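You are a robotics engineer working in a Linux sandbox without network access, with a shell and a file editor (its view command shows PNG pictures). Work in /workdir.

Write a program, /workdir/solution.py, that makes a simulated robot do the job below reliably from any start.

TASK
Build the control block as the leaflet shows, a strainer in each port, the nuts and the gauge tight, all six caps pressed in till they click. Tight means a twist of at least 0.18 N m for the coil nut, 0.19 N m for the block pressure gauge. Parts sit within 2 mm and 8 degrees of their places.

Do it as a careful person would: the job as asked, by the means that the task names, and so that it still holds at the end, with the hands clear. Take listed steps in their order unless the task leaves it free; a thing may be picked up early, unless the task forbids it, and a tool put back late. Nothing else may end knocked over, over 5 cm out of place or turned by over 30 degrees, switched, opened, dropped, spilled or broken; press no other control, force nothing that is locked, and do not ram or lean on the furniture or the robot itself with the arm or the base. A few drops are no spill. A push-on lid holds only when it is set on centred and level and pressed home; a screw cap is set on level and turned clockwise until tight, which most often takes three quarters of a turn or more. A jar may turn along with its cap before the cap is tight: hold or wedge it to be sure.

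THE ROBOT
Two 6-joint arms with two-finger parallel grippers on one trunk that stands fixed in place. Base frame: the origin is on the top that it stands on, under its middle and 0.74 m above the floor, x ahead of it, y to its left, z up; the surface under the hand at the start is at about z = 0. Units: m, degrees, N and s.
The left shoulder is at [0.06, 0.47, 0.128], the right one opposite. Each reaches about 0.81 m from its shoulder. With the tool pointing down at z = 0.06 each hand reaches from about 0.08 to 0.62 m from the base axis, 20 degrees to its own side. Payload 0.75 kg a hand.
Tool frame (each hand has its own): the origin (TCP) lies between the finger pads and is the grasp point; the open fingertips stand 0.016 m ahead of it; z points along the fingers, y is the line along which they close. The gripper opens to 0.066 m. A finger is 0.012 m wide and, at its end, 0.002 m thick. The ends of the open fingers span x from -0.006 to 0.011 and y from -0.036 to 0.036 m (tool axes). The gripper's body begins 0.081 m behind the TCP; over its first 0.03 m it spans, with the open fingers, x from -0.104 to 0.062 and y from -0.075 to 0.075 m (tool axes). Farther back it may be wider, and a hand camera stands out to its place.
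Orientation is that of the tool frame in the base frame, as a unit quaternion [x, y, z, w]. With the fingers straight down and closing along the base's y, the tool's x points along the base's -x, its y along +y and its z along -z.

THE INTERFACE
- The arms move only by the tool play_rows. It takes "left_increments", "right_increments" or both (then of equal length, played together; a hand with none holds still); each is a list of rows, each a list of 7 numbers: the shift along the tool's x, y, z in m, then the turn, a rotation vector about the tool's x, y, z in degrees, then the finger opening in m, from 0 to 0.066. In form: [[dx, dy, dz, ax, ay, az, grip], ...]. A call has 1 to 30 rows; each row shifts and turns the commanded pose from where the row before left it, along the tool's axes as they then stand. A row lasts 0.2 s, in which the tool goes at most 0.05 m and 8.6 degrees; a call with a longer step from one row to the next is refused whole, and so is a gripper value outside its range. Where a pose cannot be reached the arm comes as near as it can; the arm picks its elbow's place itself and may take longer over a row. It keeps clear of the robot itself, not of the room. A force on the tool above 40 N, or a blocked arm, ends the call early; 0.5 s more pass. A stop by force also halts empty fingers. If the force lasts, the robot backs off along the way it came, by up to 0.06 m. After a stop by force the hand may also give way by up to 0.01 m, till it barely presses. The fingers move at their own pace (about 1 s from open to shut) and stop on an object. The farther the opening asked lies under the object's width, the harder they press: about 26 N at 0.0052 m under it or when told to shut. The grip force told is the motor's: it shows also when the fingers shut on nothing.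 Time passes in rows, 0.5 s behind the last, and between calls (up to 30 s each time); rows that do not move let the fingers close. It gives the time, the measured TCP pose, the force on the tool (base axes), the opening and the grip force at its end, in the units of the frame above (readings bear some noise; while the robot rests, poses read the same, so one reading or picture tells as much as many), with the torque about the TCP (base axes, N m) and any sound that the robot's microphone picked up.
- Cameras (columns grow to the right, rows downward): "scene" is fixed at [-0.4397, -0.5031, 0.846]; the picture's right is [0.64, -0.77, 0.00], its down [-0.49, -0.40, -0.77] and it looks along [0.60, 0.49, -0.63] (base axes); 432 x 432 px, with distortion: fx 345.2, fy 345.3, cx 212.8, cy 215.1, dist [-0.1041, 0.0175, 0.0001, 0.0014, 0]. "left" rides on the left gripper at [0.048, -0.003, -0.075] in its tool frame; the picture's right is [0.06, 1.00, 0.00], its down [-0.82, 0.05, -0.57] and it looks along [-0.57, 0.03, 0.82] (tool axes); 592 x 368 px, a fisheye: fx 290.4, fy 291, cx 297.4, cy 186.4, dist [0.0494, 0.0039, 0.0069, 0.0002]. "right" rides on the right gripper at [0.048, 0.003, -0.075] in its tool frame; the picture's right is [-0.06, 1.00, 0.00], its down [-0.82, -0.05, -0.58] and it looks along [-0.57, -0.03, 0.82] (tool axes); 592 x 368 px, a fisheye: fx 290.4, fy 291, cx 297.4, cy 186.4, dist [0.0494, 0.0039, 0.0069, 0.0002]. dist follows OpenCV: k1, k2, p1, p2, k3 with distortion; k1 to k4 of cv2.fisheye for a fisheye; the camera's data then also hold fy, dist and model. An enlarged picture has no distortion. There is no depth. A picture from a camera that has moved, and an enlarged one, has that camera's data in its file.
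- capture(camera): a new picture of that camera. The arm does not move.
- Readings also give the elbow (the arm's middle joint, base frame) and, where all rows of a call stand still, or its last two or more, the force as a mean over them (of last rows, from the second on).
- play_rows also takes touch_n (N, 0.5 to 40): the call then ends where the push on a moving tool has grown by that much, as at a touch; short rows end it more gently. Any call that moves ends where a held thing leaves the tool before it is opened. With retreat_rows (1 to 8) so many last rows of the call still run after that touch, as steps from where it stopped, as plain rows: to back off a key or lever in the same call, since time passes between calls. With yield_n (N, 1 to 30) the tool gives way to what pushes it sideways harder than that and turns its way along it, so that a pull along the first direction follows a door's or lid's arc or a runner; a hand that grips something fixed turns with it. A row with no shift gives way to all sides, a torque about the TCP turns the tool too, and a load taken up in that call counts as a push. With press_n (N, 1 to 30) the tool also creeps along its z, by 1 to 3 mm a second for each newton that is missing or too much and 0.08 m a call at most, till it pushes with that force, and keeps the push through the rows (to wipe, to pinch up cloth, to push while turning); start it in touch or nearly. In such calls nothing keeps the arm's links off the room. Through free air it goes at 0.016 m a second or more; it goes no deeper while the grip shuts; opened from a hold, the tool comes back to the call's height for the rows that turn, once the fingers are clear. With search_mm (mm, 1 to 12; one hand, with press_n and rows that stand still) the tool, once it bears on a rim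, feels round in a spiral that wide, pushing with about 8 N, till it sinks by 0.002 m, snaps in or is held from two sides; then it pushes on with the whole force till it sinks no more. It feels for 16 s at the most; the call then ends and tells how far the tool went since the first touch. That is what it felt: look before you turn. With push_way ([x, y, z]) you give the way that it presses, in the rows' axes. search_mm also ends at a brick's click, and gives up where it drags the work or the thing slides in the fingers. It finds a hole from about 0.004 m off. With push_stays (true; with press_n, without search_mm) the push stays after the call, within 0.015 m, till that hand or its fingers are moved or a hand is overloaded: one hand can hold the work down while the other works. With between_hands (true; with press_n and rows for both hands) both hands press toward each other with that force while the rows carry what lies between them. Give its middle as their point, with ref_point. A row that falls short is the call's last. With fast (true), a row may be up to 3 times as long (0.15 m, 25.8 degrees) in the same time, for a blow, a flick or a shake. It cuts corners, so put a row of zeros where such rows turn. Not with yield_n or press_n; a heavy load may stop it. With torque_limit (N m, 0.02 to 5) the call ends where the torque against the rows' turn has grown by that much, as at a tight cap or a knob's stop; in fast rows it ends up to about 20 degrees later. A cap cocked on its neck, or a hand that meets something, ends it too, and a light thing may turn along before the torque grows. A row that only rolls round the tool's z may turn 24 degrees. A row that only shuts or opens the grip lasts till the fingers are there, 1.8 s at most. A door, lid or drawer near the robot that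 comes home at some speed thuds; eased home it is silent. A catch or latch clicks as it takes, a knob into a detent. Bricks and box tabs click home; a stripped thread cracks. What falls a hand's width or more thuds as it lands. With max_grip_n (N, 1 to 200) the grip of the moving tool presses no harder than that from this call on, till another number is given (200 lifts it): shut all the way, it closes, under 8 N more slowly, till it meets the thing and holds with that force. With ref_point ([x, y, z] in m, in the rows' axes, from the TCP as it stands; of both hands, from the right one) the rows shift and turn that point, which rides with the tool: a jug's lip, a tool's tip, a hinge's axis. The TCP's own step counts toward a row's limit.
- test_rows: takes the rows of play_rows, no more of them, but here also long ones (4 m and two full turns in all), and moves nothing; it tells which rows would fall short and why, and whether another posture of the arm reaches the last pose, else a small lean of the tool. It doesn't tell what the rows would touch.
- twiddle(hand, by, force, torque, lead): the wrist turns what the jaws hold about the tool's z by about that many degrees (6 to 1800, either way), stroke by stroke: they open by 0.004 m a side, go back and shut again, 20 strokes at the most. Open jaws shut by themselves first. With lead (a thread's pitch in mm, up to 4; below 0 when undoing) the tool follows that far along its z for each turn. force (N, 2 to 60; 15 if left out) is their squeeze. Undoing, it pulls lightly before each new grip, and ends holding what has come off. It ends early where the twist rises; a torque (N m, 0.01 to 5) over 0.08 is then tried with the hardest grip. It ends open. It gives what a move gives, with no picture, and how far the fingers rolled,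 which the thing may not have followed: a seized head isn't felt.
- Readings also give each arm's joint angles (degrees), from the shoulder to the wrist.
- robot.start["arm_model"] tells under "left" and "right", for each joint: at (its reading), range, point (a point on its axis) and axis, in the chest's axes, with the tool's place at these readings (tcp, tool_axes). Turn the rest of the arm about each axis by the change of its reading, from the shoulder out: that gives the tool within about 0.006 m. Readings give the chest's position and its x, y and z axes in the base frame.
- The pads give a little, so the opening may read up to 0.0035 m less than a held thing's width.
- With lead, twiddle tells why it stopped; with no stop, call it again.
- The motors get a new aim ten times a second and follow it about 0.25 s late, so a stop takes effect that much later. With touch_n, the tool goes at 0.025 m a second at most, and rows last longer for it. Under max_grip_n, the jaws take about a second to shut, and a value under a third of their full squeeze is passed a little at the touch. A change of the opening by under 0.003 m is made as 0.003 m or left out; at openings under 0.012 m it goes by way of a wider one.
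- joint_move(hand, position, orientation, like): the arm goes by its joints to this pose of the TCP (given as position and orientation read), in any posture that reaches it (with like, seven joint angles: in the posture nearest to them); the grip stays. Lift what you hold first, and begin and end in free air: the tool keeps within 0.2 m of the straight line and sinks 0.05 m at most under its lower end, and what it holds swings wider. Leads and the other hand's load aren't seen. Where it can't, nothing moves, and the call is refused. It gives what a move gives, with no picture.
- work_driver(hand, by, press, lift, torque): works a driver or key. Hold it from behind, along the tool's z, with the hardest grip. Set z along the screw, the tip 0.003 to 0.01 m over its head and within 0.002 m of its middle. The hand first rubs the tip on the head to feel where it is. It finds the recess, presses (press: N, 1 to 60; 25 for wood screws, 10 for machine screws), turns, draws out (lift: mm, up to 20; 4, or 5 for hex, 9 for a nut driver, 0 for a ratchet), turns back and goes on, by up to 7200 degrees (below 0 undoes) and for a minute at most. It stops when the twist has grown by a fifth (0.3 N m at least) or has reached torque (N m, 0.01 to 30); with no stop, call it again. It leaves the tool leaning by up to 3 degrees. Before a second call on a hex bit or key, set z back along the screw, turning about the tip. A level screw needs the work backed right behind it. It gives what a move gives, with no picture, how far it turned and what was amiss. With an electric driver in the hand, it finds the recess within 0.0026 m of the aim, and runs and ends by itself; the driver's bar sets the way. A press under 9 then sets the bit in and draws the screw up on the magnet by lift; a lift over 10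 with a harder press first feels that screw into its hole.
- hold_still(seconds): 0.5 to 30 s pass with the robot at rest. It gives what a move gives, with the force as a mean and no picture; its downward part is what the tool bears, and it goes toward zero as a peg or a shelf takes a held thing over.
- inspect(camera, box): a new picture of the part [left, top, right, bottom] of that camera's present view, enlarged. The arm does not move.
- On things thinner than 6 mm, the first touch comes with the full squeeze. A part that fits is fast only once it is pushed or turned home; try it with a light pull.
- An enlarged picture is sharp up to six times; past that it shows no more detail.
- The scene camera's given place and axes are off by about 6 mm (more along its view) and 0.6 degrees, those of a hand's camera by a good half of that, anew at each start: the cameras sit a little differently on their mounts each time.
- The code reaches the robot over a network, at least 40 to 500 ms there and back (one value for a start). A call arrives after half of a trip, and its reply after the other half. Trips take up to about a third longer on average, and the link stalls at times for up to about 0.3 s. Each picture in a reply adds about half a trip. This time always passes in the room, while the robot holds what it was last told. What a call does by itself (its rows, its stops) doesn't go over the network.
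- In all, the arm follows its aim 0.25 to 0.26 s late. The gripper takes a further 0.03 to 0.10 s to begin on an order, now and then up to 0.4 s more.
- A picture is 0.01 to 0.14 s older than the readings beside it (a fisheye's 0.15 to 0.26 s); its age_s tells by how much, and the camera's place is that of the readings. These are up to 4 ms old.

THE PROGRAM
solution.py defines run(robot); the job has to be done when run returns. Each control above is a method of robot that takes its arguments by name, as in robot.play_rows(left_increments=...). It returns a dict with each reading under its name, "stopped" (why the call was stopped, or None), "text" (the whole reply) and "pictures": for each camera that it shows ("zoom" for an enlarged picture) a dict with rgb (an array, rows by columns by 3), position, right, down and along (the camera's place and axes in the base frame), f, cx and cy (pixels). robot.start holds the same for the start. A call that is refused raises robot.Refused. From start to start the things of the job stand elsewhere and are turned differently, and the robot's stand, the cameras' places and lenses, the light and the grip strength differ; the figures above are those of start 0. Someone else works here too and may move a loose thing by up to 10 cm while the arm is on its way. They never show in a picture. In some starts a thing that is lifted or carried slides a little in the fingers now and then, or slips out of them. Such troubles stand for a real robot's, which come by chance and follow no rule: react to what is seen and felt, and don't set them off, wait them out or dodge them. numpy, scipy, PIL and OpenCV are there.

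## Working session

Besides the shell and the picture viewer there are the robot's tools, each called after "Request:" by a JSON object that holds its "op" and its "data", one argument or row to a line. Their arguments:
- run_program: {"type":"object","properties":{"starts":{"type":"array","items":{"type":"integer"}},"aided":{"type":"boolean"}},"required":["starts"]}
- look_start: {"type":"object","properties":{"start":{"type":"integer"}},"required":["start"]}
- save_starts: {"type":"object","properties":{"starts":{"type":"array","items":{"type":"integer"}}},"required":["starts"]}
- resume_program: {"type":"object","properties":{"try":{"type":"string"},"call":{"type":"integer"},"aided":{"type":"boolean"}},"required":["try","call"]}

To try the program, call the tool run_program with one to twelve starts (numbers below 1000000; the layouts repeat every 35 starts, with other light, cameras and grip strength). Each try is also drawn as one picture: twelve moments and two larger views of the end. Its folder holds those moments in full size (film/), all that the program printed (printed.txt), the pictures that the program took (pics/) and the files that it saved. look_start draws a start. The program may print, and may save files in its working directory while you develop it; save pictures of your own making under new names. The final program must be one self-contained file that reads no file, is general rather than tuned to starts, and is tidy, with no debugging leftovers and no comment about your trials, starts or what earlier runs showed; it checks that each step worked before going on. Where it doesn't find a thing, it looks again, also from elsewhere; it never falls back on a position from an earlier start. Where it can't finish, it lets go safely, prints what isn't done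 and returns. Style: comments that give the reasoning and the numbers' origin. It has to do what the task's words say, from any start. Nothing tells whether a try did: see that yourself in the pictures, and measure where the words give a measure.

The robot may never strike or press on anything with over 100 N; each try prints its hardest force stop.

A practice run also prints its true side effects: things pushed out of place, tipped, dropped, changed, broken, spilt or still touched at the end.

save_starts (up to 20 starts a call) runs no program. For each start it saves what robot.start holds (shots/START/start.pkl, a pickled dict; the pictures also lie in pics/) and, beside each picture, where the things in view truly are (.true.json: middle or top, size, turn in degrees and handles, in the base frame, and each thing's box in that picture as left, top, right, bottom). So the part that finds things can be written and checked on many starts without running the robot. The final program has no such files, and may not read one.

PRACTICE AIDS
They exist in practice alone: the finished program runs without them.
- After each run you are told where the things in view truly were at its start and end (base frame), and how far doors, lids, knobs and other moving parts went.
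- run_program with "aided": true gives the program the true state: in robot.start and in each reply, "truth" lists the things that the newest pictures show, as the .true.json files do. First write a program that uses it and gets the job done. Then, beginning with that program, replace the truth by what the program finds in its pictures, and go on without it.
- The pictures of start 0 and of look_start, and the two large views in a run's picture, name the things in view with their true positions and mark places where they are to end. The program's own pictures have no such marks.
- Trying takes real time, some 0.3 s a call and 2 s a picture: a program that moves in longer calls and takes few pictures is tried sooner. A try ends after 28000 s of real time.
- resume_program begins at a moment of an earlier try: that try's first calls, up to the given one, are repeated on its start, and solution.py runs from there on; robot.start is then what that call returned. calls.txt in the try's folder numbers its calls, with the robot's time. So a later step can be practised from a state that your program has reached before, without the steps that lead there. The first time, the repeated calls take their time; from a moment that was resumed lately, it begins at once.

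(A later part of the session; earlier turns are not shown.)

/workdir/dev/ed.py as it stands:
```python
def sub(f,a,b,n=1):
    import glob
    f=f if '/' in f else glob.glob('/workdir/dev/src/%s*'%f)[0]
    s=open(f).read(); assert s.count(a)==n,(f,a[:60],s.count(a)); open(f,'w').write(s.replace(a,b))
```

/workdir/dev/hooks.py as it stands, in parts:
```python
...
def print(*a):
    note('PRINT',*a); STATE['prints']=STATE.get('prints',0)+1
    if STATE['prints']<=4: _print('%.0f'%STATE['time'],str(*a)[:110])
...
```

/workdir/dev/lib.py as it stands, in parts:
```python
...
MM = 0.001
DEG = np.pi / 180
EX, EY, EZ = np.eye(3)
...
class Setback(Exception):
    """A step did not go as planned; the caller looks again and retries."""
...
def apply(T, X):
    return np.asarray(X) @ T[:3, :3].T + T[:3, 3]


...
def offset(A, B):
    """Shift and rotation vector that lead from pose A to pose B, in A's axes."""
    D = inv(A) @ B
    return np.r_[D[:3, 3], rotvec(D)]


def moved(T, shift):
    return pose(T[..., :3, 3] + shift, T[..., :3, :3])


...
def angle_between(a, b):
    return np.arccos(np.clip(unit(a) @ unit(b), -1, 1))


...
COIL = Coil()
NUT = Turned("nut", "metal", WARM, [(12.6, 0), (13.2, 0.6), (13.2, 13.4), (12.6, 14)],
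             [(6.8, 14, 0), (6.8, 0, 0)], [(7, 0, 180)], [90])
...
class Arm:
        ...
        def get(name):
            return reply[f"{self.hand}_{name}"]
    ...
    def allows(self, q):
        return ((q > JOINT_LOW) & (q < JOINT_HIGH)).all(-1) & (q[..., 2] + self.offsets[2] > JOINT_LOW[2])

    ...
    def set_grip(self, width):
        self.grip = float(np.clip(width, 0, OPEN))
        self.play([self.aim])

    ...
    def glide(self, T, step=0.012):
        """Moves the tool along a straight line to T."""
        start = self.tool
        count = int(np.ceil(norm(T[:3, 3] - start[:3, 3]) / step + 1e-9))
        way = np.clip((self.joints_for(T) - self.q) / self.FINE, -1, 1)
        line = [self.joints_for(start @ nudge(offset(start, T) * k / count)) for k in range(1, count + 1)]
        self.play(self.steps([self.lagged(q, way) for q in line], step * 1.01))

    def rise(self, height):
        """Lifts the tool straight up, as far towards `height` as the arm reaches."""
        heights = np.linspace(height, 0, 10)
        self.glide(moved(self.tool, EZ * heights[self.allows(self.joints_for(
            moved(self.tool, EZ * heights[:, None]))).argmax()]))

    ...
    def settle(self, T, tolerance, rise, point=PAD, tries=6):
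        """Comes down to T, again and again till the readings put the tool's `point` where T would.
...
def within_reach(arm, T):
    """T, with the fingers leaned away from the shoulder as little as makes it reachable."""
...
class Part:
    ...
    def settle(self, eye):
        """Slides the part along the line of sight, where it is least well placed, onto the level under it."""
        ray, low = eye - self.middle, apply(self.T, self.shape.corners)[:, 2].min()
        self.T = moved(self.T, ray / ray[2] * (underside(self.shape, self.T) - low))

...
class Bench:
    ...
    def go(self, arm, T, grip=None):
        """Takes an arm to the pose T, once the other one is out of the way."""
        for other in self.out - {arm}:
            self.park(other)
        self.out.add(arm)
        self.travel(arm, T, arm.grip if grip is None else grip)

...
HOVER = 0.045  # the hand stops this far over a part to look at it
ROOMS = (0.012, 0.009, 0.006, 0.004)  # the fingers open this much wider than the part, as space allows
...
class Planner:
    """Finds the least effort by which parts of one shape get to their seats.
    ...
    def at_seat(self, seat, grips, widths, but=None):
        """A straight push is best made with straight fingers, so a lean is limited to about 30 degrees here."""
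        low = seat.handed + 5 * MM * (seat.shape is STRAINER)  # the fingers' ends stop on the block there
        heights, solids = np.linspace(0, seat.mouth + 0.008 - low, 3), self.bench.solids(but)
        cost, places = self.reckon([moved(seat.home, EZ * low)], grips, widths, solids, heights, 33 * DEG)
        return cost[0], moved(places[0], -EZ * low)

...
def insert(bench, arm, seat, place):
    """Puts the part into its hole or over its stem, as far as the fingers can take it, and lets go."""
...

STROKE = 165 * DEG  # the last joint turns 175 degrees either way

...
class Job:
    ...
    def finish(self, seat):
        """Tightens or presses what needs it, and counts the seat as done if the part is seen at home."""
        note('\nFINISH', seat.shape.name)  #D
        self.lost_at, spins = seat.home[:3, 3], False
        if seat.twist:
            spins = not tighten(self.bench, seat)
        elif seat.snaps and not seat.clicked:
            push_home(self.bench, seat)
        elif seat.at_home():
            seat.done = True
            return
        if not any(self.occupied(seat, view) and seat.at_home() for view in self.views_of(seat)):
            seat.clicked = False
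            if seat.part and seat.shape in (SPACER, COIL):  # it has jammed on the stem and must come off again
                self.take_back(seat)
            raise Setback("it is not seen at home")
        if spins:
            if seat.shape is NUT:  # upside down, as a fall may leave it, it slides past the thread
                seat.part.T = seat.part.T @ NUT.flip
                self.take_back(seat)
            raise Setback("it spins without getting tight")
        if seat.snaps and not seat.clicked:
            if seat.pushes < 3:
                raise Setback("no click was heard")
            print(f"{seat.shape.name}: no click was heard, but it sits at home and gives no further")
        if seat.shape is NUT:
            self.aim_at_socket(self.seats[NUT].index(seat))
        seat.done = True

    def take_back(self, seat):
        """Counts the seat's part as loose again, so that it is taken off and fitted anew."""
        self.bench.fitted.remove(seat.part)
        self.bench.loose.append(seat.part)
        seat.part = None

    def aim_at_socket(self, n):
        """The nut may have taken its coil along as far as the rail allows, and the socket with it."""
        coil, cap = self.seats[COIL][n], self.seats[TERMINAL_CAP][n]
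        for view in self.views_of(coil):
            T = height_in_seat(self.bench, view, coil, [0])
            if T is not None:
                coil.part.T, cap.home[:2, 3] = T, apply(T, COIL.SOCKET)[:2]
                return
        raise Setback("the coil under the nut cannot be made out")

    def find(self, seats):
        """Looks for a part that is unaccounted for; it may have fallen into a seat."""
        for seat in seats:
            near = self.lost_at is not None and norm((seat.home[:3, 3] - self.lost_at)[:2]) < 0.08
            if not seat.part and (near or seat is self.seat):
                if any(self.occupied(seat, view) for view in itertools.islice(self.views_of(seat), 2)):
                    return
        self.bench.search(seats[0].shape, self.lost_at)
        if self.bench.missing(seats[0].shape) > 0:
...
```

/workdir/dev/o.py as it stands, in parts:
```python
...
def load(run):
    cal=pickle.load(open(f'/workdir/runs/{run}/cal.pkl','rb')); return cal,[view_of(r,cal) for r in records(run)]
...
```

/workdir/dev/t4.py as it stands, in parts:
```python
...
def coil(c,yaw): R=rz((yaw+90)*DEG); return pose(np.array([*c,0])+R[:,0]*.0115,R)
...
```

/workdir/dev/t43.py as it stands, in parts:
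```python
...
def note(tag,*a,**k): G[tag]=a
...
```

```bash
cd /workdir && sed -n 1036,1094p solution.py; sed -n 1284,1334p solution.py; sed -n 1662,1803p solution.py; ls dev dev/src; cat dev/build.py; cat dev/x_flip.py
```

```text
PERCHED = -1  # the rest of a part that lies on something or against it, at any angle


def underside(shape, T):
    """The level on which a part at the pose T rests: the table's or the block's top, if it is near one."""
    low = apply(T, shape.corners)[:, 2].min()
    return next((level for level in (0, BLOCK_TOP + Calibration.FOOT) if -6 * MM < low - level < 2.5 * MM), low)


class Part:
    """A loose part at the pose T, lying in its shape's rest number `rest`; `weight` is how well it was seen."""

    def __init__(self, shape, T, rest=0, weight=0.0):
        self.shape, self.T, self.rest, self.weight = shape, T, rest, weight

    @property
    def middle(self):
        return apply(self.T, self.shape.middle)

    def lumps(self):
        return [apply(self.T, lump) for lump in self.shape.lumps]

    def solids(self):
        return [Solid(self.T, lump.min(0), lump.max(0), self.shape.round) for lump in self.shape.lumps]

    def keep_ends(self, earlier):
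        """Where both ends look alike, takes them to lie as they did when the part was last known."""
        if self.shape.reversible and earlier.shape is self.shape and earlier.T[:3, 2] @ self.T[:3, 2] < -0.5:
            self.T = self.T @ self.shape.flip

    def refit(self, view, sideways, upward, angle, reaches):
        """Fits the part's pose to the picture, with these doubts; only a perched part may tilt."""
        seen_from, T, middle = inv(view.camera), self.T, self.middle
        tilt = angle if self.rest == PERCHED else 1e-4
        fit = self.shape.fit(view, lambda x: seen_from @ pivoted(middle, nudge(x)) @ T,
                             (sideways, sideways, upward, tilt, tilt, angle), reaches)
        self.T = view.camera @ fit.T
        return fit

    def settle(self, eye):
        """Slides the part along the line of sight, where it is least well placed, onto the level under it."""
        ray, low = eye - self.middle, apply(self.T, self.shape.corners)[:, 2].min()
        self.T = moved(self.T, ray / ray[2] * (underside(self.shape, self.T) - low))

    def showing(self, view, hidden):
        """The pixels of the part's silhouette that are not hidden, and their share of the whole."""
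        silhouette = view.cover(self.lumps(), view.camera) > 0
        Y = apply(inv(view.camera) @ self.T, self.shape.corners)
        if Y[:, 2].min() < 0.01 or not silhouette.any():
            return silhouette, 0.0
        uv = np.float32(view.pixels(Y))
        framed, whole = (cv2.contourArea(cv2.convexHull(corners)) for corners in (uv.clip(0, view.size - 1), uv))
        pixels = silhouette & (hidden == 0)
        return pixels, framed / whole * pixels.sum() / silhouette.sum()


def lumps_of(parts):
    return [lump for part in parts for lump in part.lumps()]

    return 1 if shape is GAUGE else 3


class Bench:
    """The two arms and all that is known about the things on the table."""

    # Looks at the block for the left arm (mirrored for the right): y on the block, yaw, lean, distance.
    # They turn each wrist joint through most of its range, which tells the joints' offsets apart.
    CALIBRATION_LOOKS = ((0.03, -60, 0, 0.27), (0.05, 0, 0, 0.22), (0.06, 80, 0, 0.22), (0.07, 30, 25, 0.22),
                         (0.08, -60, -25, 0.22), (0, -60, 25, 0.25), (0.06, -150, 20, 0.23),
                         (0.06, -200, 0, 0.21), (0.04, -90, 0, 0.19), (0.10, -60, -10, 0.36))

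    def __init__(self, robot):
        self.arms = [Arm(robot, hand) for hand in SIDE]
        self.calibration = Calibration(self.arms)
        self.fixtures, self.stands, self.loose, self.fitted = robot_solids(), {}, [], []
        self.unexplored = [level_slab(0.13)]  # until it has been looked at, all that is low may be taken
        self.out, self.wide, self.searches = set(self.arms), {}, 0

    @property
    def block(self):
        return self.calibration.block

    def solids(self, but=None):
        return self.fixtures + self.unexplored + [
            solid for part in self.loose + self.fitted if part is not but for solid in part.solids()]

    def go(self, arm, T, grip=None):
        """Takes an arm to the pose T, once the other one is out of the way."""
        for other in self.out - {arm}:
            self.park(other)
        self.out.add(arm)
        self.travel(arm, T, arm.grip if grip is None else grip)

    def park(self, arm):
        self.travel(arm, pose((0.3, -0.47 * SIDE[arm.hand], 0.3), downward(0)), arm.grip)
        self.out.discard(arm)

    def travel(self, arm, T, grip):
        balls = np.r_[finger_balls(max(grip, arm.width)), BODY_BALLS]
        if arm.load:
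            box = list(itertools.product(*np.linspace(arm.load.shape.low, arm.load.shape.high, 3).T))
            balls = np.r_[balls, np.c_[apply(arm.load.T, box), np.zeros(len(box))]]
        # With the margin, the slab keeps the hand over any part that someone may have moved meanwhile.
        route = plan_route(arm, T, self.solids() + [level_slab(0.04)], balls)
        arm.grip = grip
        arm.follow(route)

    # ---- learning the arms' errors and the place of the block

    def calibrate(self):


def headroom(tools, width, level):
    """How far the tool poses must be raised to keep the open fingers' ends 1.5 mm over the level."""
    x, y, z = np.moveaxis(np.abs(tools[..., 2, :3]), -1, 0)
    return np.maximum(level + 1.5 * MM + 0.0058 * x + (width / 2 + 0.008) * y + 0.016 * z - tools[..., 2, 3], 0)


def opening_for(arm, tool, width, solids):
    """The opening that leaves the fingers about as much room outside as inside."""
    q = arm.joints_for(moved(tool, EZ * np.array([[0], [0.008], [0.02]])))
    solids = standing_over(apply(tool, PAD)[2] - 4 * MM, solids)
    gaps = [min(room / 2, 1.5 * clearance(arm, q, finger_balls(width + room), solids).min()) for room in ROOMS]
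    return width + ROOMS[np.argmax(gaps)]


def standing_over(level, solids):
    """The solids that the fingers can meet while they stay over that level."""
    return [solid for solid in solids if solid.high[2] > level + MM]


def strain(value, easy, most):
    """No effort up to `easy`. Beyond it, more than two relays, so that only a part in a fix is taken so."""
    share = (value - easy) / (most - easy)
    return np.where(share > 1, np.inf, 2 * RELAY * (share > 0) * (1 + share))


def effort(arm, tools, width, solids, heights, level=0.0):
    """How awkward the tool poses are, when raised by each of `heights`; infinite if they cannot be taken.

    One unit is a lean of 30 degrees, an elbow 15 degrees into its weak stretch, a hand 6 mm into
    the berth that the robot keeps from itself (as if its fingers were wide open), or a gap of 7 mm.
    """
    q = arm.joints_for(moved(tools, EZ * np.array(heights)[:, None, None]))
    spare = np.minimum(q - JOINT_LOW + np.eye(6)[2] * 4 * DEG, JOINT_HIGH - q).min((0, 2))  # for small corrections
    cost = np.where(arm.allows(q).all(0), strain(-spare, -3.5 * DEG, -1.5 * DEG), np.inf)
    cost += (np.arccos(np.clip(-tools[:, 2, 2], -1, 1)) / (30 * DEG)) ** 2
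    cost += (np.maximum(45 * DEG - q[..., 2].min(0), 0) / (15 * DEG)) ** 2
    hand = forward(arm.hand, q[0])[:, :3] @ np.c_[WIDE_HAND[:, :3], np.ones(len(WIDE_HAND))].T
    foot = norm(hand - np.c_[[*shoulder(arm.hand)[:2], 0.06]], axis=1) - WIDE_HAND[:, 3]
    cost += (np.maximum(arm.berth - foot.min(1), 0) / (6 * MM)) ** 2
    gap = np.full(len(tools), 0.014)
    for raised, (balls, near) in itertools.product(q, ((BODY_BALLS, solids + [level_slab(0)]),
                                                       (finger_balls(width + 6 * MM), standing_over(level, solids)))):
        alive = np.isfinite(cost) & (gap > -MM)
        if alive.any():
            gap[alive] = np.minimum(gap[alive], clearance(arm, raised[alive], balls, near))
    return cost + 0.014 / np.maximum(gap, MM) - 1 + strain(-gap, -MM, MM)  # the fingers can open 1 mm less a side


class Planner:
    """Finds the least effort by which parts of one shape get to their seats.

    A part may have to be set down on the way: to pass it to the other arm, to stand it up or to
    take it at another angle. `whim` adds chance to the efforts, so that a retry goes another way.
    """

    def __init__(self, bench, shape, whim=0.0):
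        self.bench, self.shape, self.whim = bench, shape, whim
        self.grips, self.widths = grips_of(shape)
        self.spins = pose(R=rz(np.arange(36 if shape.round else 1) * 10 * DEG))
        self.random = np.random.default_rng(round(whim * 1000))

    def reckon(self, places, grips, widths, solids, heights, lean, level=0.0, bearable=np.inf):
        """For each place, arm and grip: the least effort, and the part's pose spun about its axis to suit."""
        spun = np.array(places)[:, None] @ self.spins
        tools = spun[:, :, None] @ grips
        lift = headroom(tools, widths, level)
        askew = np.abs(tools[..., 2, 1])  # one finger over the other
        pain = (strain(np.arccos(np.clip(-tools[..., 2, 2], -1, 1)), lean, 1.3 * lean) + strain(lift, 3 * MM, 5 * MM)
                + strain(askew, np.sin(22 * DEG), np.sin(35 * DEG)) + 6 * askew)
        cost = np.full((len(self.bench.arms), *pain.shape), np.inf)
        for (k, arm), width in itertools.product(enumerate(self.bench.arms), set(widths)):
            these = (pain < bearable) & (widths == width)
            if these.any():
                cost[k][these] = effort(arm, moved(tools[these], EZ * lift[these, None]), width, solids, heights, level)
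        cost = (cost + pain + self.whim * self.random.random(cost.shape)).swapaxes(0, 1)
        return cost.min(2), spun[np.arange(len(spun))[:, None, None], cost.argmin(2)]

    def at_rest(self, places, grips, widths, but=None, bearable=np.inf):
        return self.reckon(places, grips, widths, self.bench.solids(but), (0, 0.015, HOVER), 51 * DEG,
                           underside(self.shape, places[0]), bearable)

    def at_seat(self, seat, grips, widths, but=None):
        """A straight push is best made with straight fingers, so a lean is limited to about 30 degrees here."""
        low = seat.handed + 5 * MM * (seat.shape is STRAINER)  # the fingers' ends stop on the block there
        heights, solids = np.linspace(0, seat.mouth + 0.008 - low, 3), self.bench.solids(but)
        cost, places = self.reckon([moved(seat.home, EZ * low)], grips, widths, solids, heights, 33 * DEG)
        return cost[0], moved(places[0], -EZ * low)

    def relays(self, lying):
        """Open places on the table in front of the block, as (pose, rest); in all rests, if `lying`."""
        spots = self.bench.open_spots(self.shape, (0.19, 0, 0))
        return [(pose(spot, rz(yaw)) @ resting, rest) for rest, resting in enumerate(self.shape.rests)
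                if rest == 0 or lying and rest != self.shape.wobbly for spot in spots[:4 if rest else None]
                for yaw in np.arange(1 if self.shape.spins(rest) else 8) * 45 * DEG]

    def regrips(self, relays):
        """The effort of each arm and grip at each relay."""
        return self.at_rest([T for T, _ in relays], self.grips, self.widths, bearable=RELAY)[0]

    def onward(self, seat, regrips, but=None):
        """The effort left once an arm has a grip, and once the part rests at each relay."""
        left = self.at_seat(seat, self.grips, self.widths, but)[0]
        for _ in range(4):
            resting = RELAY + (regrips + left).min((1, 2))
            left = np.minimum(left, (regrips + resting[:, None, None]).min(0))
        return left, resting

    def choose_pick(self, parts, seats):
        """The easiest job out of the best sharing of the parts among the seats.

        Returns seat, arm, part, grip and width, or None if no grip will do.
        """
        regrips = self.regrips(self.relays(any(part.rest for part in parts)))
        # A nut looks the same both ways up, but takes the thread only one way.
        ends = [np.eye(4), self.shape.flip] if self.shape.reversible and self.shape is not NUT else [np.eye(4)]
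        picks = [self.at_rest(part.T @ ends, self.grips, self.widths, part) for part in parts]
        onward = [self.onward(seat, regrips, parts[0])[0] for seat in seats]
        total = np.array([[cost + left for left in onward] for cost, _ in picks])
        least = np.minimum(total.min((2, 3, 4)), 1000)
        p, s = min(zip(*linear_sum_assignment(least)), key=least.__getitem__)
        if least[p, s] < 1000:
            end, k, g = np.unravel_index(total[p, s].argmin(), total[p, s].shape)
            parts[p].T = picks[p][1][end, k, g]
            return seats[s], self.bench.arms[k], parts[p], self.grips[g], self.widths[g]

    def choose_release(self, arm, seat):
        """Where the part goes as it truly lies in the hand: its pose, and its rest if that is not the seat."""
        k, grip, width = self.bench.arms.index(arm), inv(arm.load.T), np.array([arm.width + 1.4 * MM])
        direct, place = self.at_seat(seat, grip[None], width)
        if direct[k, 0] > RELAY:
            relays = self.relays(arm.load.rest or self.whim)
            cost, spun = self.at_rest([T for T, _ in relays], grip[None], width)
            cost = cost[:, k, 0] + self.onward(seat, self.regrips(relays))[1]
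            if cost.min() < direct[k, 0]:
                return spun[cost.argmin(), k, 0], relays[cost.argmin()][1]
        if np.isinf(direct[k, 0]):
            raise Setback(f"no place for the {self.shape.name} as it lies in the hand")
        return place[k, 0], None


dev:
__pycache__
ba0.py
ba1.py
build.py
e1.py
e2.py
ed.py
fitter.py
geo.py
h.py
hooks.py
k1.py
k2.py
kin.py
lib.py
lib_v1.py
lib_v4.py
lib_v7b.py
lint.py
o.py
src
src_v1
src_v10
src_v2
src_v3
src_v4
src_v5
src_v6
src_v7
src_v8
src_v9
t1.py
t10.py
t11.py
t12.py
t13.py
t14.py
t15.py
t16.py
t17.py
t18.py
t19.py
t2.py
t20.py
t21.py
t22.py
t3.py
t30.py
t31.py
t32.py
t33.py
t34.py
t35.py
t36.py
t37.py
t38.py
t39.py
t4.py
t40.py
t41.py
t42.py
t43.py
t44.py
t45.py
t46.py
t47.py
t48.py
t49.py
t5.py
t50.py
t51.py
t52.py
t53.py
t54.py
t55.py
t56.py
t6.py
t7.py
t8.py
t9.py
vis0.py
x.py
x_24.py
x_drop.py
x_drop2.py
x_drop3.py
x_flip.py
x_gauge.py
x_survey.py

dev/src:
10_geom.py
20_vision.py
25_parts.py
30_arm.py
40_room.py
50_detect.py
60_bench.py
70_plan.py
80_skills.py
90_run.py
import glob,sys,re
src=sorted(glob.glob('/workdir/dev/src/*.py'))
txt='\n\n'.join(open(f).read().rstrip('\n')+'\n' for f in src)
open('/workdir/dev/lib.py','w').write(txt)
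mode=sys.argv[1] if len(sys.argv)>1 else ''
if mode=='x':   # final: strip debug lines
    out=''.join(l for l in txt.splitlines(True) if not l.rstrip().endswith('#D'))
    out=re.sub(r'\b(m0|m1) = ','',out)
    open('/workdir/solution.py','w').write(out)
if mode=='d':   # dev: library + hooks in one file (frozen per run); optional resume checkpoint and extra code file
    extra=open(sys.argv[3]).read() if len(sys.argv)>3 else ''
    open('/workdir/solution.py','w').write(txt+'\n\nRESUME=%r\n'%(sys.argv[2] if len(sys.argv)>2 else '')+open('/workdir/dev/hooks.py').read()+extra)

def experiment(job):
    _advance, _relays = Job.advance, Planner.relays
    def advance(self, seats, setbacks):
        if seats[0].shape is NUT and not STATE.get('flipped'):
            STATE['flipped'] = True
            for part in self.bench.loose:
                if part.shape is NUT:
                    part.T = part.T @ NUT.flip
            note('FLIPPED in the map')
        return _advance(self, seats, setbacks)
    def relays(self, lying):
        parts = self.bench.loose + [a.load for a in self.bench.arms if a.load]
        return _relays(self, lying or any(p.shape is NUT and p.rest == 0 and (p.T[2, 2] < -0.9 or p not in self.bench.loose) for p in parts) and self.shape is NUT)
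    Job.advance, Planner.relays = advance, relays
    job.work()
```

```bash
cd /workdir && cat dev/ed.py && sed -n 1,200p dev/hooks.py && grep -n "#D" dev/src/90_run.py dev/src/80_skills.py | cut -c1-220
```

```text
def sub(f,a,b,n=1):
    import glob
    f=f if '/' in f else glob.glob('/workdir/dev/src/%s*'%f)[0]
    s=open(f).read(); assert s.count(a)==n,(f,a[:60],s.count(a)); open(f,'w').write(s.replace(a,b))
# ---- development hooks
import pickle, time, os, sys, traceback, re, io
STATE=dict(calls=0,time=0,reply={},looks=0,ck=0)
LOG=open('log.txt','a',buffering=1)
class Proxy:
    def __init__(s,robot): s._r=robot; s.start=robot.start; s.Refused=robot.Refused
    def __getattr__(s,name):
        f=getattr(s._r,name)
        def call(**k):
            try: r=f(**k)
            except s.Refused as e: note('REFUSED',name,str(e)[:100]); raise
            STATE['calls']+=1; STATE['time']=r.get('time_s',STATE['time']); STATE['reply']=r
            if name in ('play_rows','joint_move'):
                STATE['moved']=r; t=said()
                if ('stopped' in t or 'heard' in t or 'short' in t) and not ('press_n' in k or 'torque_limit' in k): note('!!',t)
            return r
        return call
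def said():
    keep=[l for l in STATE['moved']['text'].split('\n') if not l.startswith(('left_','right_','chest','time_s','left joints','right joints','truth'))]
    t='|'.join(keep)
    for a,b in (('; the commanded pose is now the measured one',''),('tool went since the first touch','went'),('it sank and bears again, or is held from two sides','sank'),('the torque grew by the amount asked','torque'),(' hand)',')')): t=t.replace(a,b)
    return t[:220]
def _fmt(a):
    if isinstance(a,Fit): return '%d/%.2f'%(a.count,a.share)
    if isinstance(a,np.ndarray) and a.ndim==1: return '['+' '.join('%.1f'%(x*1e3 if i<3 else x/DEG) for i,x in enumerate(a))+']'
    if isinstance(a,list) and not a: return ''
    return str(a)
def note(tag,*a,view=None,fit=None):
    if fit is not None:
        with open('fits.pkl','ab') as f: pickle.dump((view.index,tag,fit[0].name,fit[1]),f)
    LOG.write('%s%4.0f %s%s %s\n'%('\n'*tag.count('\n'),STATE['time'],tag.strip(),'' if view is None else '#%d'%view.index,' '.join(_fmt(x) for x in a)))
def record(*a):
    with open('rec.pkl','ab') as f: pickle.dump(a,f)
_print=print
def print(*a):
    note('PRINT',*a); STATE['prints']=STATE.get('prints',0)+1
    if STATE['prints']<=4: _print('%.0f'%STATE['time'],str(*a)[:110])
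_look=Arm.look
def _look2(self,*a,**k):
    v=_look(self,*a,**k); pic=STATE['reply']['pictures']['zoom']; v.index=STATE['looks']; STATE['looks']+=1
    ok,jpg=cv2.imencode('.jpg',pic['rgb'],[cv2.IMWRITE_JPEG_QUALITY,95,cv2.IMWRITE_JPEG_SAMPLING_FACTOR,cv2.IMWRITE_JPEG_SAMPLING_FACTOR_444])
    rec=dict(pic={k:x for k,x in pic.items() if k!='rgb'},jpg=jpg,hand=self.hand,q=self.q.copy(),reading=self.reading,width=self.width,offsets=self.offsets.copy(),mount=self.mount.copy(),base=self.base.copy(),mount_doubt=self.mount_doubt,time=STATE['time'],by=sys._getframe(1).f_code.co_name,truth=STATE['reply'].get('truth'),load=self.load and (self.load.shape.name,self.load.T))
    with open('looks.pkl','ab') as f: pickle.dump(rec,f)
    return v
Arm.look=_look2
class _P(pickle.Pickler):
    def persistent_id(s,o):
        if isinstance(o,Shape): return 'S'+o.name
        if isinstance(o,Proxy): return 'R'
        if isinstance(o,type) and o.__name__ in ('Job','Bench','Arm','Calibration','Solid','Part','Seat','View'): return 'C'+o.__name__
        if isinstance(o,np.ndarray) and o.shape==(592,592,3): return 'N'
class _U(pickle.Unpickler):
    def persistent_load(s,p): return {'S':lambda:[x for x in SHAPES if x.name==p[1:]][0],'R':lambda:s.robot,'C':lambda:globals()[p[1:]],'N':lambda:None}[p[0]]()
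def checkpoint(job):
    import gzip
    os.makedirs('ck',exist_ok=True)
    with gzip.open('ck/%d.pkl'%STATE['ck'],'wb',1) as f: _P(f,2).dump(job)
    LOG.write('     ck%d t=%.1f calls=%d\n'%(STATE['ck'],STATE['time'],STATE['calls'])); STATE['ck']+=1
def restore(path,robot):
    import gzip
    u=_U(gzip.open(path)); u.robot=robot; return u.load()
def run(robot):
    t0=time.time(); c0=time.process_time(); robot=Proxy(robot); job=restore(RESUME,robot) if RESUME else Job(robot)
    try:
        try: globals().get('experiment',Job.work)(job)
        except Setback as e: print(f'giving up: {e}')
        checkpoint(job); job.leave()
    except Exception: note('CRASH',traceback.format_exc()); _print(traceback.format_exc()[-500:])
    _print('done',[sum(s.done for s in S) for S in job.seats.values()],'setbacks',STATE.get('prints',0),'sim %.0f real %.0f cpu %.0f'%(STATE['time'],time.time()-t0,time.process_time()-c0))
dev/src/90_run.py:26:            checkpoint(self)  #D
dev/src/90_run.py:35:                isinstance(setback, Setback) or note('CRASH', traceback.format_exc())  #D
dev/src/90_run.py:66:            note('\nPICK', shape.name, seats.index(self.seat), arm.hand, part.middle[:3], 'rest%d lean%.0f w%.0f e%.0f' % (part.rest, angle_between((part.T @ grip)[:3, 2], -EZ) / DEG, width * 1e3, pl
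dev/src/90_run.py:69:        note('\nTO', 'seat' if rest is None else 'rest%d' % rest, place[:2, 3], 'lean%.0f' % (angle_between((place @ inv(arm.load.T))[:3, 2], -EZ) / DEG))  #D
dev/src/90_run.py:99:        note('\nFINISH', seat.shape.name)  #D
dev/src/80_skills.py:17:    note('exam', best, offset(pose(PAD), view.in_tool @ best.T @ inv(load.T) @ pose(PAD)), 'n%d' % np.count_nonzero((x, z, tilt)), view=view, fit=(load.shape, best.T))  #D
dev/src/80_skills.py:42:    n0 = arm.tries  #D
dev/src/80_skills.py:48:    note('grasp', m0, n0, m1, arm.tries, 'w%.1f/%.1f' % (arm.width * 1e3, width * 1e3))  #D
dev/src/80_skills.py:74:    note('lower', m0, arm.tries, '%.1f°' % (norm(offset(arm.tool, tool)[3:]) / DEG))  #D
dev/src/80_skills.py:92:    note('rested', offset(place, rested))  #D
dev/src/80_skills.py:132:    note('seat', best, offset(seat.home, found), view=view, fit=(shape, best.T))  #D
dev/src/80_skills.py:147:    seen = []  #D
dev/src/80_skills.py:151:        seen.append((arm.tool @ arm.load.T - mouth)[:3, 3])  #D
dev/src/80_skills.py:154:    note('peck', *seen)  #D
dev/src/80_skills.py:174:    note('down', (arm.tool @ arm.load.T - seat.home)[:3, 3], '%.1f' % (above() * 1e3))  #D
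dev/src/80_skills.py:206:    note('touch', apply(arm.tool, PAD) - seat.home[:3, 3])  #D
dev/src/80_skills.py:243:        note('hold', m0, arm.tries, 'idle%.2f w%.1f' % (idle, arm.width * 1e3))  #D
dev/src/80_skills.py:255:        note('stroke', '%.0f° %.2f' % (arm.q[5] / DEG, arm.twist), apply(arm.tool, PAD) - apply(tool, PAD), stopped and 'stopped')  #D
dev/src/80_skills.py:265:        note('nip', [round(float(t * seat.twist), 2) for t in twists[2:]], apply(arm.tool, PAD) - apply(tool, PAD), arm.sounds)  #D
```

```bash
cd /workdir && python3 - <<'E'
import sys
sys.path.insert(0,'dev')
from ed import sub
sub('80','''STROKE = 165 * DEG''','''def square_up(bench, seat):
    """Turns a coil on its stem into line, as the flat pads do when they shut on its sides."""
    planner, width = Planner(bench, COIL), COIL.holds[0][1]
    sides = planner.widths == width
    cost = planner.at_seat(seat, planner.grips[sides], planner.widths[sides], seat.part)[0]
    k, g = np.unravel_index(cost.argmin(), cost.shape)
    if np.isinf(cost[k, g]):
        raise Setback("no room for the hand at the coil")
    arm, tool, opening = bench.arms[k], seat.home @ planner.grips[sides][g], width + ROOMS[0]
    bench.go(arm, within_reach(arm, moved(tool, EZ * HOVER)), opening)
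    arm.glide(moved(tool, EZ * 8 * MM))
    arm.settle(tool, MM, 1.5 * MM)
    arm.set_grip(0)
    note('square', arm.hand, 'lean%.0f w%.1f' % (angle_between(tool[:3, 2], -EZ) / DEG, arm.width * 1e3), offset(tool, arm.tool))  #D
    arm.set_grip(opening)
    arm.rise(HOVER)


STROKE = 165 * DEG''')
sub('90','''                self.take_back(seat)
            raise Setback("it spins without getting tight")''','''                self.take_back(seat)
                self.straighten_coil(self.seats[NUT].index(seat))
            raise Setback("it spins without getting tight")''')
sub('90','''            self.aim_at_socket(self.seats[NUT].index(seat))''','''            self.measure_coil(self.seats[NUT].index(seat))''')
sub('90','''    def aim_at_socket(self, n):
        """The nut may have taken its coil along as far as the rail allows, and the socket with it."""''','''    def measure_coil(self, n):
        """A nut may take its coil along as far as the rail allows, and the socket with it; returns the angle."""''')
sub('90','''apply(T, COIL.SOCKET)[:2]
                return
        raise Setback("the coil under the nut cannot be made out")
''','''apply(T, COIL.SOCKET)[:2]
                note('coil', n, offset(coil.home, T), [(t['middle'], t.get('turn')) for t in STATE['reply'].get('truth') or [] if 'valve coil' in str(t.get('name'))])  #D
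                return angle_between(T[:3, 0], coil.home[:3, 0])
        raise Setback("the coil under the nut cannot be made out")

    def straighten_coil(self, n):
        """Two degrees put the terminal cap 1.1 mm aside, which is about half of what the task allows."""
        for _ in range(3):
            if self.measure_coil(n) < 2 * DEG:
                return
            square_up(self.bench, self.seats[COIL][n])
''')
E
python3 - <<'E'
import pickle
with open('/workdir/runs/040_start201/looks.pkl','rb') as f:
    r=pickle.load(f)
print(r['truth'][:2] if r['truth'] else None)
E
grep -l "spins" runs/0*/printed.txt runs/0*/log.txt | head -40; ls runs | grep -E "^03[6-8]"
```

```text
[{'name': 'coil spacer', 'centre': [0.36, 0.299, 0.005], 'size': [0.028, 0.028, 0.009], 'yaw': 145.0, 'tilt': 0, 'foot_top_z': [0.0, 0.009]}, {'name': 'valve coil', 'centre': [0.179, 0.155, 0.022], 'size': [0.036, 0.063, 0.044], 'yaw': 26.0, 'tilt': 0, 'foot_top_z': [0.0, 0.044]}]
runs/038_start20/printed.txt
runs/039_start206/printed.txt
runs/039_start209/printed.txt
runs/039_start218/printed.txt
runs/041_start65/printed.txt
runs/038_start20/log.txt
runs/039_start206/log.txt
runs/039_start209/log.txt
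runs/039_start218/log.txt
runs/039_start233/log.txt
runs/040_start201/log.txt
runs/040_start231/log.txt
036_start55
037_start20
038_start20
```

```bash
cd /workdir && python3 - <<'E'
import sys
sys.path.insert(0,'dev')
from ed import sub
sub('90',"(t['middle'], t.get('turn'))","(t['centre'][1], t['yaw'])")
E
python3 dev/build.py x && python3 dev/lint.py solution.py && cp solution.py tmp/solution_v11.py && diff tmp/solution_v10.py tmp/solution_v11.py; python3 dev/build.py d "" dev/x_flip.py; python3 -m py_compile solution.py
```

```text
2005a2006,2022
> def square_up(bench, seat):
>     """Turns a coil on its stem into line, as the flat pads do when they shut on its sides."""
>     planner, width = Planner(bench, COIL), COIL.holds[0][1]
>     sides = planner.widths == width
>     cost = planner.at_seat(seat, planner.grips[sides], planner.widths[sides], seat.part)[0]
>     k, g = np.unravel_index(cost.argmin(), cost.shape)
>     if np.isinf(cost[k, g]):
>         raise Setback("no room for the hand at the coil")
>     arm, tool, opening = bench.arms[k], seat.home @ planner.grips[sides][g], width + ROOMS[0]
>     bench.go(arm, within_reach(arm, moved(tool, EZ * HOVER)), opening)
>     arm.glide(moved(tool, EZ * 8 * MM))
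>     arm.settle(tool, MM, 1.5 * MM)
>     arm.set_grip(0)
>     arm.set_grip(opening)
>     arm.rise(HOVER)
> 
> 
2187a2205
>                 self.straighten_coil(self.seats[NUT].index(seat))
2194c2212
<             self.aim_at_socket(self.seats[NUT].index(seat))
---
>             self.measure_coil(self.seats[NUT].index(seat))
2203,2204c2221,2222
<     def aim_at_socket(self, n):
<         """The nut may have taken its coil along as far as the rail allows, and the socket with it."""
---
>     def measure_coil(self, n):
>         """A nut may take its coil along as far as the rail allows, and the socket with it; returns the angle."""
2210c2228
<                 return
---
>                 return angle_between(T[:3, 0], coil.home[:3, 0])
2211a2230,2236
> 
>     def straighten_coil(self, n):
>         """Two degrees put the terminal cap 1.1 mm aside, which is about half of what the task allows."""
>         for _ in range(3):
>             if self.measure_coil(n) < 2 * DEG:
>                 return
>             square_up(self.bench, self.seats[COIL][n])
```

Request:
{"op": "run_program", "data": {
  "starts": [65,66,67,68,70,55],
  "aided": true
}}

```text
start 65: the program ran to its end; ended at 3102 s after 1673 calls; force stops 0; side effects: none; picture: runs/042_start65/film.png
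truly, at the start (base frame, m): coil spacer middle [0.226, 0.043, 0.005], turned 70.0 degrees; valve coil middle [0.161, 0.033, 0.022], turned -18.0 degrees; port strainer middle [0.202, -0.419, 0.011], turned 103.0 degrees; coil spacer middle [0.394, 0.397, 0.005], turned -149.0 degrees; valve coil middle [0.489, 0.258, 0.022], turned 10.0 degrees; port strainer middle [0.434, -0.297, 0.011], turned 157.0 degrees; coil spacer middle [0.157, 0.168, 0.005], turned -7.0 degrees; valve coil middle [0.29, 0.431, 0.022], turned -119.0 degrees; port strainer middle [0.236, -0.053, 0.011], turned 27.0 degrees; coil nut middle [0.095, 0.31, 0.007], turned -161.0 degrees; terminal cap middle [0.13, -0.265, 0.01], turned -126.0 degrees; block port cap middle [0.074, -0.218, 0.012], turned -45.0 degrees; coil nut middle [0.219, -0.014, 0.007], turned -1.0 degrees; terminal cap middle [0.244, -0.473, 0.01], turned -18.0 degrees; block port cap middle [0.222, -0.104, 0.012], turned -120.0 degrees; coil nut middle [0.356, 0.199, 0.007], turned -150.0 degrees
truly, at the end (base frame, m): coil spacer middle [0.345, -0.065, 0.07], turned 77.0 degrees; valve coil middle [0.333, -0.065, 0.096], turned -92.0 degrees; coil spacer middle [0.345, 0.065, 0.07], turned -162.0 degrees; valve coil middle [0.333, 0.0, 0.096], turned -90.0 degrees; port strainer middle [0.284, 0.032, 0.036], turned 105.0 degrees; coil spacer middle [0.345, 0.0, 0.07], turned 33.0 degrees; valve coil middle [0.333, 0.065, 0.096], turned -91.0 degrees; port strainer middle [0.284, -0.098, 0.036], turned -11.0 degrees; coil nut middle [0.345, 0.0, 0.125], turned 85.0 degrees; terminal cap middle [0.313, -0.064, 0.106], turned -180.0 degrees; block port cap middle [0.284, 0.032, 0.061], turned 106.0 degrees;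 coil nut middle [0.345, 0.065, 0.125], turned 155.0 degrees; terminal cap middle [0.313, 0.066, 0.106], turned 154.0 degrees; block port cap middle [0.284, -0.098, 0.061], turned 42.0 degrees; coil nut middle [0.345, -0.065, 0.125], turned 74.0 degrees; terminal cap middle [0.313, 0.0, 0.106], turned 179.0 degrees
1271 nut: it spins without getting tight
1806 nut: the nut is not as it was seen before
2560 nut: it spins without getting tight
done [3, 3, 1, 3, 3, 3, 3] setbacks 3 sim 3102 real 3243 cpu 132

start 66: the program ran to its end; ended at 3667 s after 1882 calls; force stops 0; side effects: none; picture: runs/042_start66/film.png
truly, at the start (base frame, m): coil spacer middle [0.177, -0.064, 0.005], turned 0.0 degrees; valve coil middle [0.161, 0.33, 0.022], turned 43.0 degrees; port strainer middle [0.351, -0.039, 0.011], turned 22.0 degrees; coil spacer middle [0.36, 0.01, 0.005], turned -39.0 degrees; valve coil middle [0.307, 0.435, 0.022], turned -64.0 degrees; port strainer middle [0.354, -0.158, 0.011], turned -159.0 degrees; coil spacer middle [0.266, 0.203, 0.005], turned -64.0 degrees; valve coil middle [0.184, 0.129, 0.022], turned 3.0 degrees; port strainer middle [0.197, -0.11, 0.011], turned 137.0 degrees; coil nut middle [0.069, 0.043, 0.007], turned 170.0 degrees; terminal cap middle [-0.009, -0.294, 0.01], turned 133.0 degrees; block port cap middle [0.167, -0.261, 0.012], turned 124.0 degrees; coil nut middle [0.159, 0.259, 0.007], turned -115.0 degrees; terminal cap middle [0.109, -0.029, 0.01], turned -58.0 degrees; block port cap middle [0.135, -0.141, 0.012], turned -83.0 degrees; coil nut middle [0.38, 0.375, 0.007], turned -179.0 degrees
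truly, at the end (base frame, m): coil spacer middle [0.295, -0.015, 0.07], turned -2.0 degrees; valve coil middle [0.284, -0.015, 0.096], turned -90.0 degrees; port strainer middle [0.234, 0.082, 0.036], turned -128.0 degrees; coil spacer middle [0.295, 0.05, 0.07], turned 106.0 degrees; valve coil middle [0.283, 0.051, 0.096], turned -94.0 degrees; port strainer middle [0.234, -0.048, 0.036], turned -19.0 degrees; coil spacer middle [0.295, 0.115, 0.07], turned 21.0 degrees; valve coil middle [0.283, 0.116, 0.096], turned -94.0 degrees; port strainer middle [0.234, 0.017, 0.036], turned 107.0 degrees; coil nut middle [0.295, 0.115, 0.125], turned -46.0 degrees; terminal cap middle [0.264, -0.015, 0.106], turned -15.0 degrees; block port cap middle [0.234, 0.017, 0.061], turned -116.0 degrees; coil nut middle [0.295, -0.015, 0.125], turned 115.0 degrees; terminal cap middle [0.263, 0.118, 0.106], turned -12.0 degrees; block port cap middle [0.234, -0.048, 0.061], turned 137.0 degrees; coil nut middle [0.295, 0.05, 0.125], turned 87.0 degrees
1438 nut: it spins without getting tight
2261 nut: it spins without getting tight
2633 nut: the nut is not as it was seen before
3050 nut: it spins without getting tight
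done [3, 3, 1, 3, 3, 3, 3] setbacks 4 sim 3667 real 3794 cpu 123

start 67: the program ran to its end; ended at 2280 s after 1342 calls; force stops 0; side effects: none; picture: runs/042_start67/film.png
truly, at the start (base frame, m): coil spacer middle [0.334, 0.311, 0.005], turned 27.0 degrees; valve coil middle [0.249, 0.265, 0.022], turned -166.0 degrees; port strainer middle [0.321, -0.251, 0.011], turned -118.0 degrees; coil spacer middle [0.187, 0.079, 0.005], turned -128.0 degrees; valve coil middle [0.248, 0.129, 0.022], turned 1.0 degrees; port strainer middle [0.094, -0.086, 0.011], turned -60.0 degrees; coil spacer middle [0.006, 0.177, 0.005], turned -79.0 degrees; valve coil middle [0.14, 0.338, 0.022], turned -111.0 degrees; port strainer middle [0.131, -0.081, 0.011], turned -177.0 degrees; coil nut middle [0.145, -0.21, 0.007], turned -119.0 degrees; terminal cap middle [0.22, -0.42, 0.01], turned -118.0 degrees; block port cap middle [0.349, -0.105, 0.012], turned 29.0 degrees; coil nut middle [0.402, 0.232, 0.007], turned -157.0 degrees; terminal cap middle [0.11, -0.315, 0.01], turned 75.0 degrees; block port cap middle [0.173, -0.275, 0.012], turned -150.0 degrees; coil nut middle [0.353, 0.036, 0.007], turned 178.0 degrees
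truly, at the end (base frame, m): coil spacer middle [0.295, -0.05, 0.07], turned 87.0 degrees; valve coil middle [0.284, -0.05, 0.096], turned -91.0 degrees; coil spacer middle [0.295, -0.115, 0.07], turned 80.0 degrees; valve coil middle [0.284, -0.115, 0.096], turned -91.0 degrees; port strainer middle [0.234, -0.083, 0.036], turned 169.0 degrees; valve coil middle [0.284, 0.015, 0.096], turned -90.0 degrees; port strainer middle [0.234, -0.147, 0.036], turned -6.0 degrees; coil nut middle [0.295, 0.015, 0.125], turned -117.0 degrees; terminal cap middle [0.264, -0.115, 0.106], turned 165.0 degrees; block port cap middle [0.234, -0.148, 0.061], turned -161.0 degrees; coil nut middle [0.295, -0.115, 0.125], turned -40.0 degrees; terminal cap middle [0.264, -0.049, 0.106], turned -46.0 degrees; block port cap middle [0.234, -0.018, 0.061], turned -60.0 degrees; coil nut middle [0.295, -0.05, 0.125], turned -22.0 degrees; terminal cap middle [0.264, 0.015, 0.106], turned -61.0 degrees; block port cap middle [0.234, -0.083, 0.061], turned -91.0 degrees
268 strainer: the fingers did not shut on the strainer as they should
278 strainer: the strainer is not as it was seen before
1261 nut: it spins without getting tight
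1583 nut: stopped in row 10 (left hand): the held thing left the tool; the commanded pose is now the measured one
done [3, 3, 1, 3, 3, 3, 3] setbacks 5 sim 2280 real 2356 cpu 107

start 68: the program ran to its end; ended at 3634 s after 2013 calls; force stops 0; side effects: none; picture: runs/042_start68/film.png
truly, at the start (base frame, m): coil spacer middle [0.112, 0.329, 0.005], turned -140.0 degrees; valve coil middle [0.202, 0.07, 0.022], turned -17.0 degrees; port strainer middle [0.251, -0.147, 0.011], turned 81.0 degrees; coil spacer middle [0.186, 0.438, 0.005], turned -11.0 degrees; valve coil middle [0.421, 0.116, 0.022], turned 42.0 degrees; port strainer middle [0.296, -0.223, 0.011], turned -116.0 degrees; coil spacer middle [0.128, 0.123, 0.005], turned 170.0 degrees; valve coil middle [0.398, 0.266, 0.022], turned 2.0 degrees; port strainer middle [0.432, 0.027, 0.011], turned -155.0 degrees; coil nut middle [0.276, 0.276, 0.007], turned -160.0 degrees; terminal cap middle [0.299, -0.109, 0.01], turned -66.0 degrees; block port cap middle [0.491, -0.152, 0.012], turned 15.0 degrees; coil nut middle [0.193, 0.305, 0.007], turned -7.0 degrees; terminal cap middle [0.122, 0.01, 0.01], turned 125.0 degrees; block port cap middle [0.158, -0.094, 0.012], turned -36.0 degrees; coil nut middle [0.196, 0.184, 0.007], turned -14.0 degrees
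truly, at the end (base frame, m): coil spacer middle [0.345, 0.1, 0.07], turned 79.0 degrees; valve coil middle [0.333, 0.035, 0.096], turned -91.0 degrees; port strainer middle [0.284, 0.068, 0.036], turned 16.0 degrees; coil spacer middle [0.345, 0.035, 0.07], turned -173.0 degrees; valve coil middle [0.333, 0.1, 0.096], turned -91.0 degrees; port strainer middle [0.284, 0.003, 0.036], turned 154.0 degrees; coil spacer middle [0.345, 0.165, 0.07], turned -16.0 degrees; valve coil middle [0.334, 0.165, 0.096], turned -91.0 degrees; port strainer middle [0.284, 0.132, 0.036], turned 170.0 degrees; coil nut middle [0.345, 0.035, 0.125], turned -163.0 degrees; terminal cap middle [0.313, 0.035, 0.106], turned -16.0 degrees; block port cap middle [0.284, 0.002, 0.061], turned -125.0 degrees; coil nut middle [0.345, 0.165, 0.125], turned -30.0 degrees; terminal cap middle [0.314, 0.166, 0.106], turned 4.0 degrees; block port cap middle [0.284, 0.067, 0.061], turned 5.0 degrees; coil nut middle [0.345, 0.1, 0.125], turned -87.0 degrees
203 strainer: the strainer is not as it was seen before
768 coil: stopped in row 8 (left hand): the held thing left the tool; the commanded pose is now the measured one
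1259 nut: it spins without getting tight
1326 nut: the nut has slid in the fingers
done [3, 3, 1, 3, 3, 3, 3] setbacks 8 sim 3634 real 3784 cpu 147

start 70: the program ran to its end; ended at 3374 s after 1826 calls; force stops 0; side effects: none; picture: runs/042_start70/film.png
truly, at the start (base frame, m): coil spacer middle [0.184, 0.102, 0.005], turned 27.0 degrees; valve coil middle [0.425, 0.115, 0.022], turned -122.0 degrees; port strainer middle [0.266, -0.265, 0.011], turned -142.0 degrees; coil spacer middle [0.276, 0.356, 0.005], turned -27.0 degrees; valve coil middle [0.43, 0.314, 0.022], turned 60.0 degrees; port strainer middle [0.159, -0.19, 0.011], turned 44.0 degrees; coil spacer middle [0.091, 0.331, 0.005], turned 29.0 degrees; valve coil middle [0.316, 0.483, 0.022], turned -22.0 degrees; port strainer middle [0.272, -0.313, 0.011], turned -31.0 degrees; coil nut middle [0.235, 0.102, 0.007], turned -87.0 degrees; terminal cap middle [0.223, -0.315, 0.01], turned 178.0 degrees; block port cap middle [0.079, 0.051, 0.012], turned -49.0 degrees; coil nut middle [0.056, 0.22, 0.007], turned 105.0 degrees; terminal cap middle [0.142, 0.018, 0.01], turned -8.0 degrees; block port cap middle [0.245, -0.18, 0.012], turned 159.0 degrees; coil nut middle [0.153, 0.279, 0.007], turned 60.0 degrees
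truly, at the end (base frame, m): coil spacer middle [0.346, 0.05, 0.07], turned 157.0 degrees; valve coil middle [0.334, -0.015, 0.096], turned -90.0 degrees; port strainer middle [0.284, -0.047, 0.036], turned 170.0 degrees; coil spacer middle [0.345, 0.115, 0.07], turned -153.0 degrees; valve coil middle [0.334, 0.115, 0.096], turned -91.0 degrees; port strainer middle [0.284, 0.082, 0.036], turned 55.0 degrees; coil spacer middle [0.345, -0.015, 0.07], turned -91.0 degrees; valve coil middle [0.334, 0.05, 0.096], turned -90.0 degrees; port strainer middle [0.284, 0.018, 0.036], turned 125.0 degrees; coil nut middle [0.345, 0.115, 0.125], turned -55.0 degrees; terminal cap middle [0.314, -0.015, 0.106], turned -84.0 degrees; block port cap middle [0.284, 0.082, 0.061], turned -24.0 degrees; coil nut middle [0.345, 0.05, 0.125], turned 10.0 degrees; terminal cap middle [0.314, 0.05, 0.106], turned 165.0 degrees; block port cap middle [0.284, 0.017, 0.061], turned 60.0 degrees; coil nut middle [0.345, -0.015, 0.125], turned -91.0 degrees
1290 nut: it spins without getting tight
1991 nut: it spins without getting tight
2764 nut: it spins without getting tight
done [3, 3, 1, 3, 3, 3, 3] setbacks 3 sim 3374 real 3400 cpu 125

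start 55: the program ran to its end; ended at 2998 s after 1828 calls; force stops 0; side effects: none; picture: runs/042_start55/film.png
truly, at the start (base frame, m): coil spacer middle [0.082, 0.22, 0.005], turned 160.0 degrees; valve coil middle [0.413, -0.031, 0.022], turned 22.0 degrees; port strainer middle [0.433, -0.148, 0.011], turned 123.0 degrees; coil spacer middle [0.281, 0.164, 0.005], turned 56.0 degrees; valve coil middle [0.216, 0.151, 0.022], turned -152.0 degrees; port strainer middle [0.219, -0.113, 0.011], turned -2.0 degrees; coil spacer middle [0.405, 0.098, 0.005], turned -6.0 degrees; valve coil middle [0.175, 0.261, 0.022], turned -3.0 degrees; port strainer middle [0.144, -0.36, 0.011], turned 70.0 degrees; coil nut middle [0.205, 0.002, 0.007], turned -92.0 degrees; terminal cap middle [0.137, -0.137, 0.01], turned 164.0 degrees; block port cap middle [0.143, -0.285, 0.012], turned -167.0 degrees; coil nut middle [0.221, -0.042, 0.007], turned 179.0 degrees; terminal cap middle [0.479, -0.41, 0.01], turned 139.0 degrees; block port cap middle [0.289, -0.434, 0.012], turned 41.0 degrees; coil nut middle [0.195, 0.369, 0.007], turned -97.0 degrees
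truly, at the end (base frame, m): coil spacer middle [0.345, 0.065, 0.07], turned 96.0 degrees; valve coil middle [0.334, -0.065, 0.096], turned -90.0 degrees; coil spacer middle [0.345, 0.0, 0.07], turned 177.0 degrees; valve coil middle [0.333, 0.066, 0.096], turned -95.0 degrees; port strainer middle [0.284, 0.032, 0.036], turned 3.0 degrees; coil spacer middle [0.345, -0.065, 0.07], turned 154.0 degrees; valve coil middle [0.334, 0.0, 0.096], turned -90.0 degrees; port strainer middle [0.284, -0.098, 0.036], turned -145.0 degrees; coil nut middle [0.345, 0.065, 0.125], turned 123.0 degrees; terminal cap middle [0.313, 0.068, 0.106], turned -169.0 degrees; block port cap middle [0.284, -0.098, 0.061], turned -177.0 degrees; coil nut middle [0.345, 0.0, 0.125], turned -137.0 degrees; terminal cap middle [0.314, -0.065, 0.106], turned -2.0 degrees; block port cap middle [0.284, -0.033, 0.061], turned -148.0 degrees; coil nut middle [0.345, -0.065, 0.125], turned -7.0 degrees; terminal cap middle [0.314, 0.0, 0.106], turned -122.0 degrees
712 coil: the coil has slid in the fingers
1168 nut: it spins without getting tight
1794 nut: it spins without getting tight
2060 nut: the nut has slid in the fingers
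done [3, 3, 1, 3, 3, 3, 3] setbacks 5 sim 2998 real 3058 cpu 124
```

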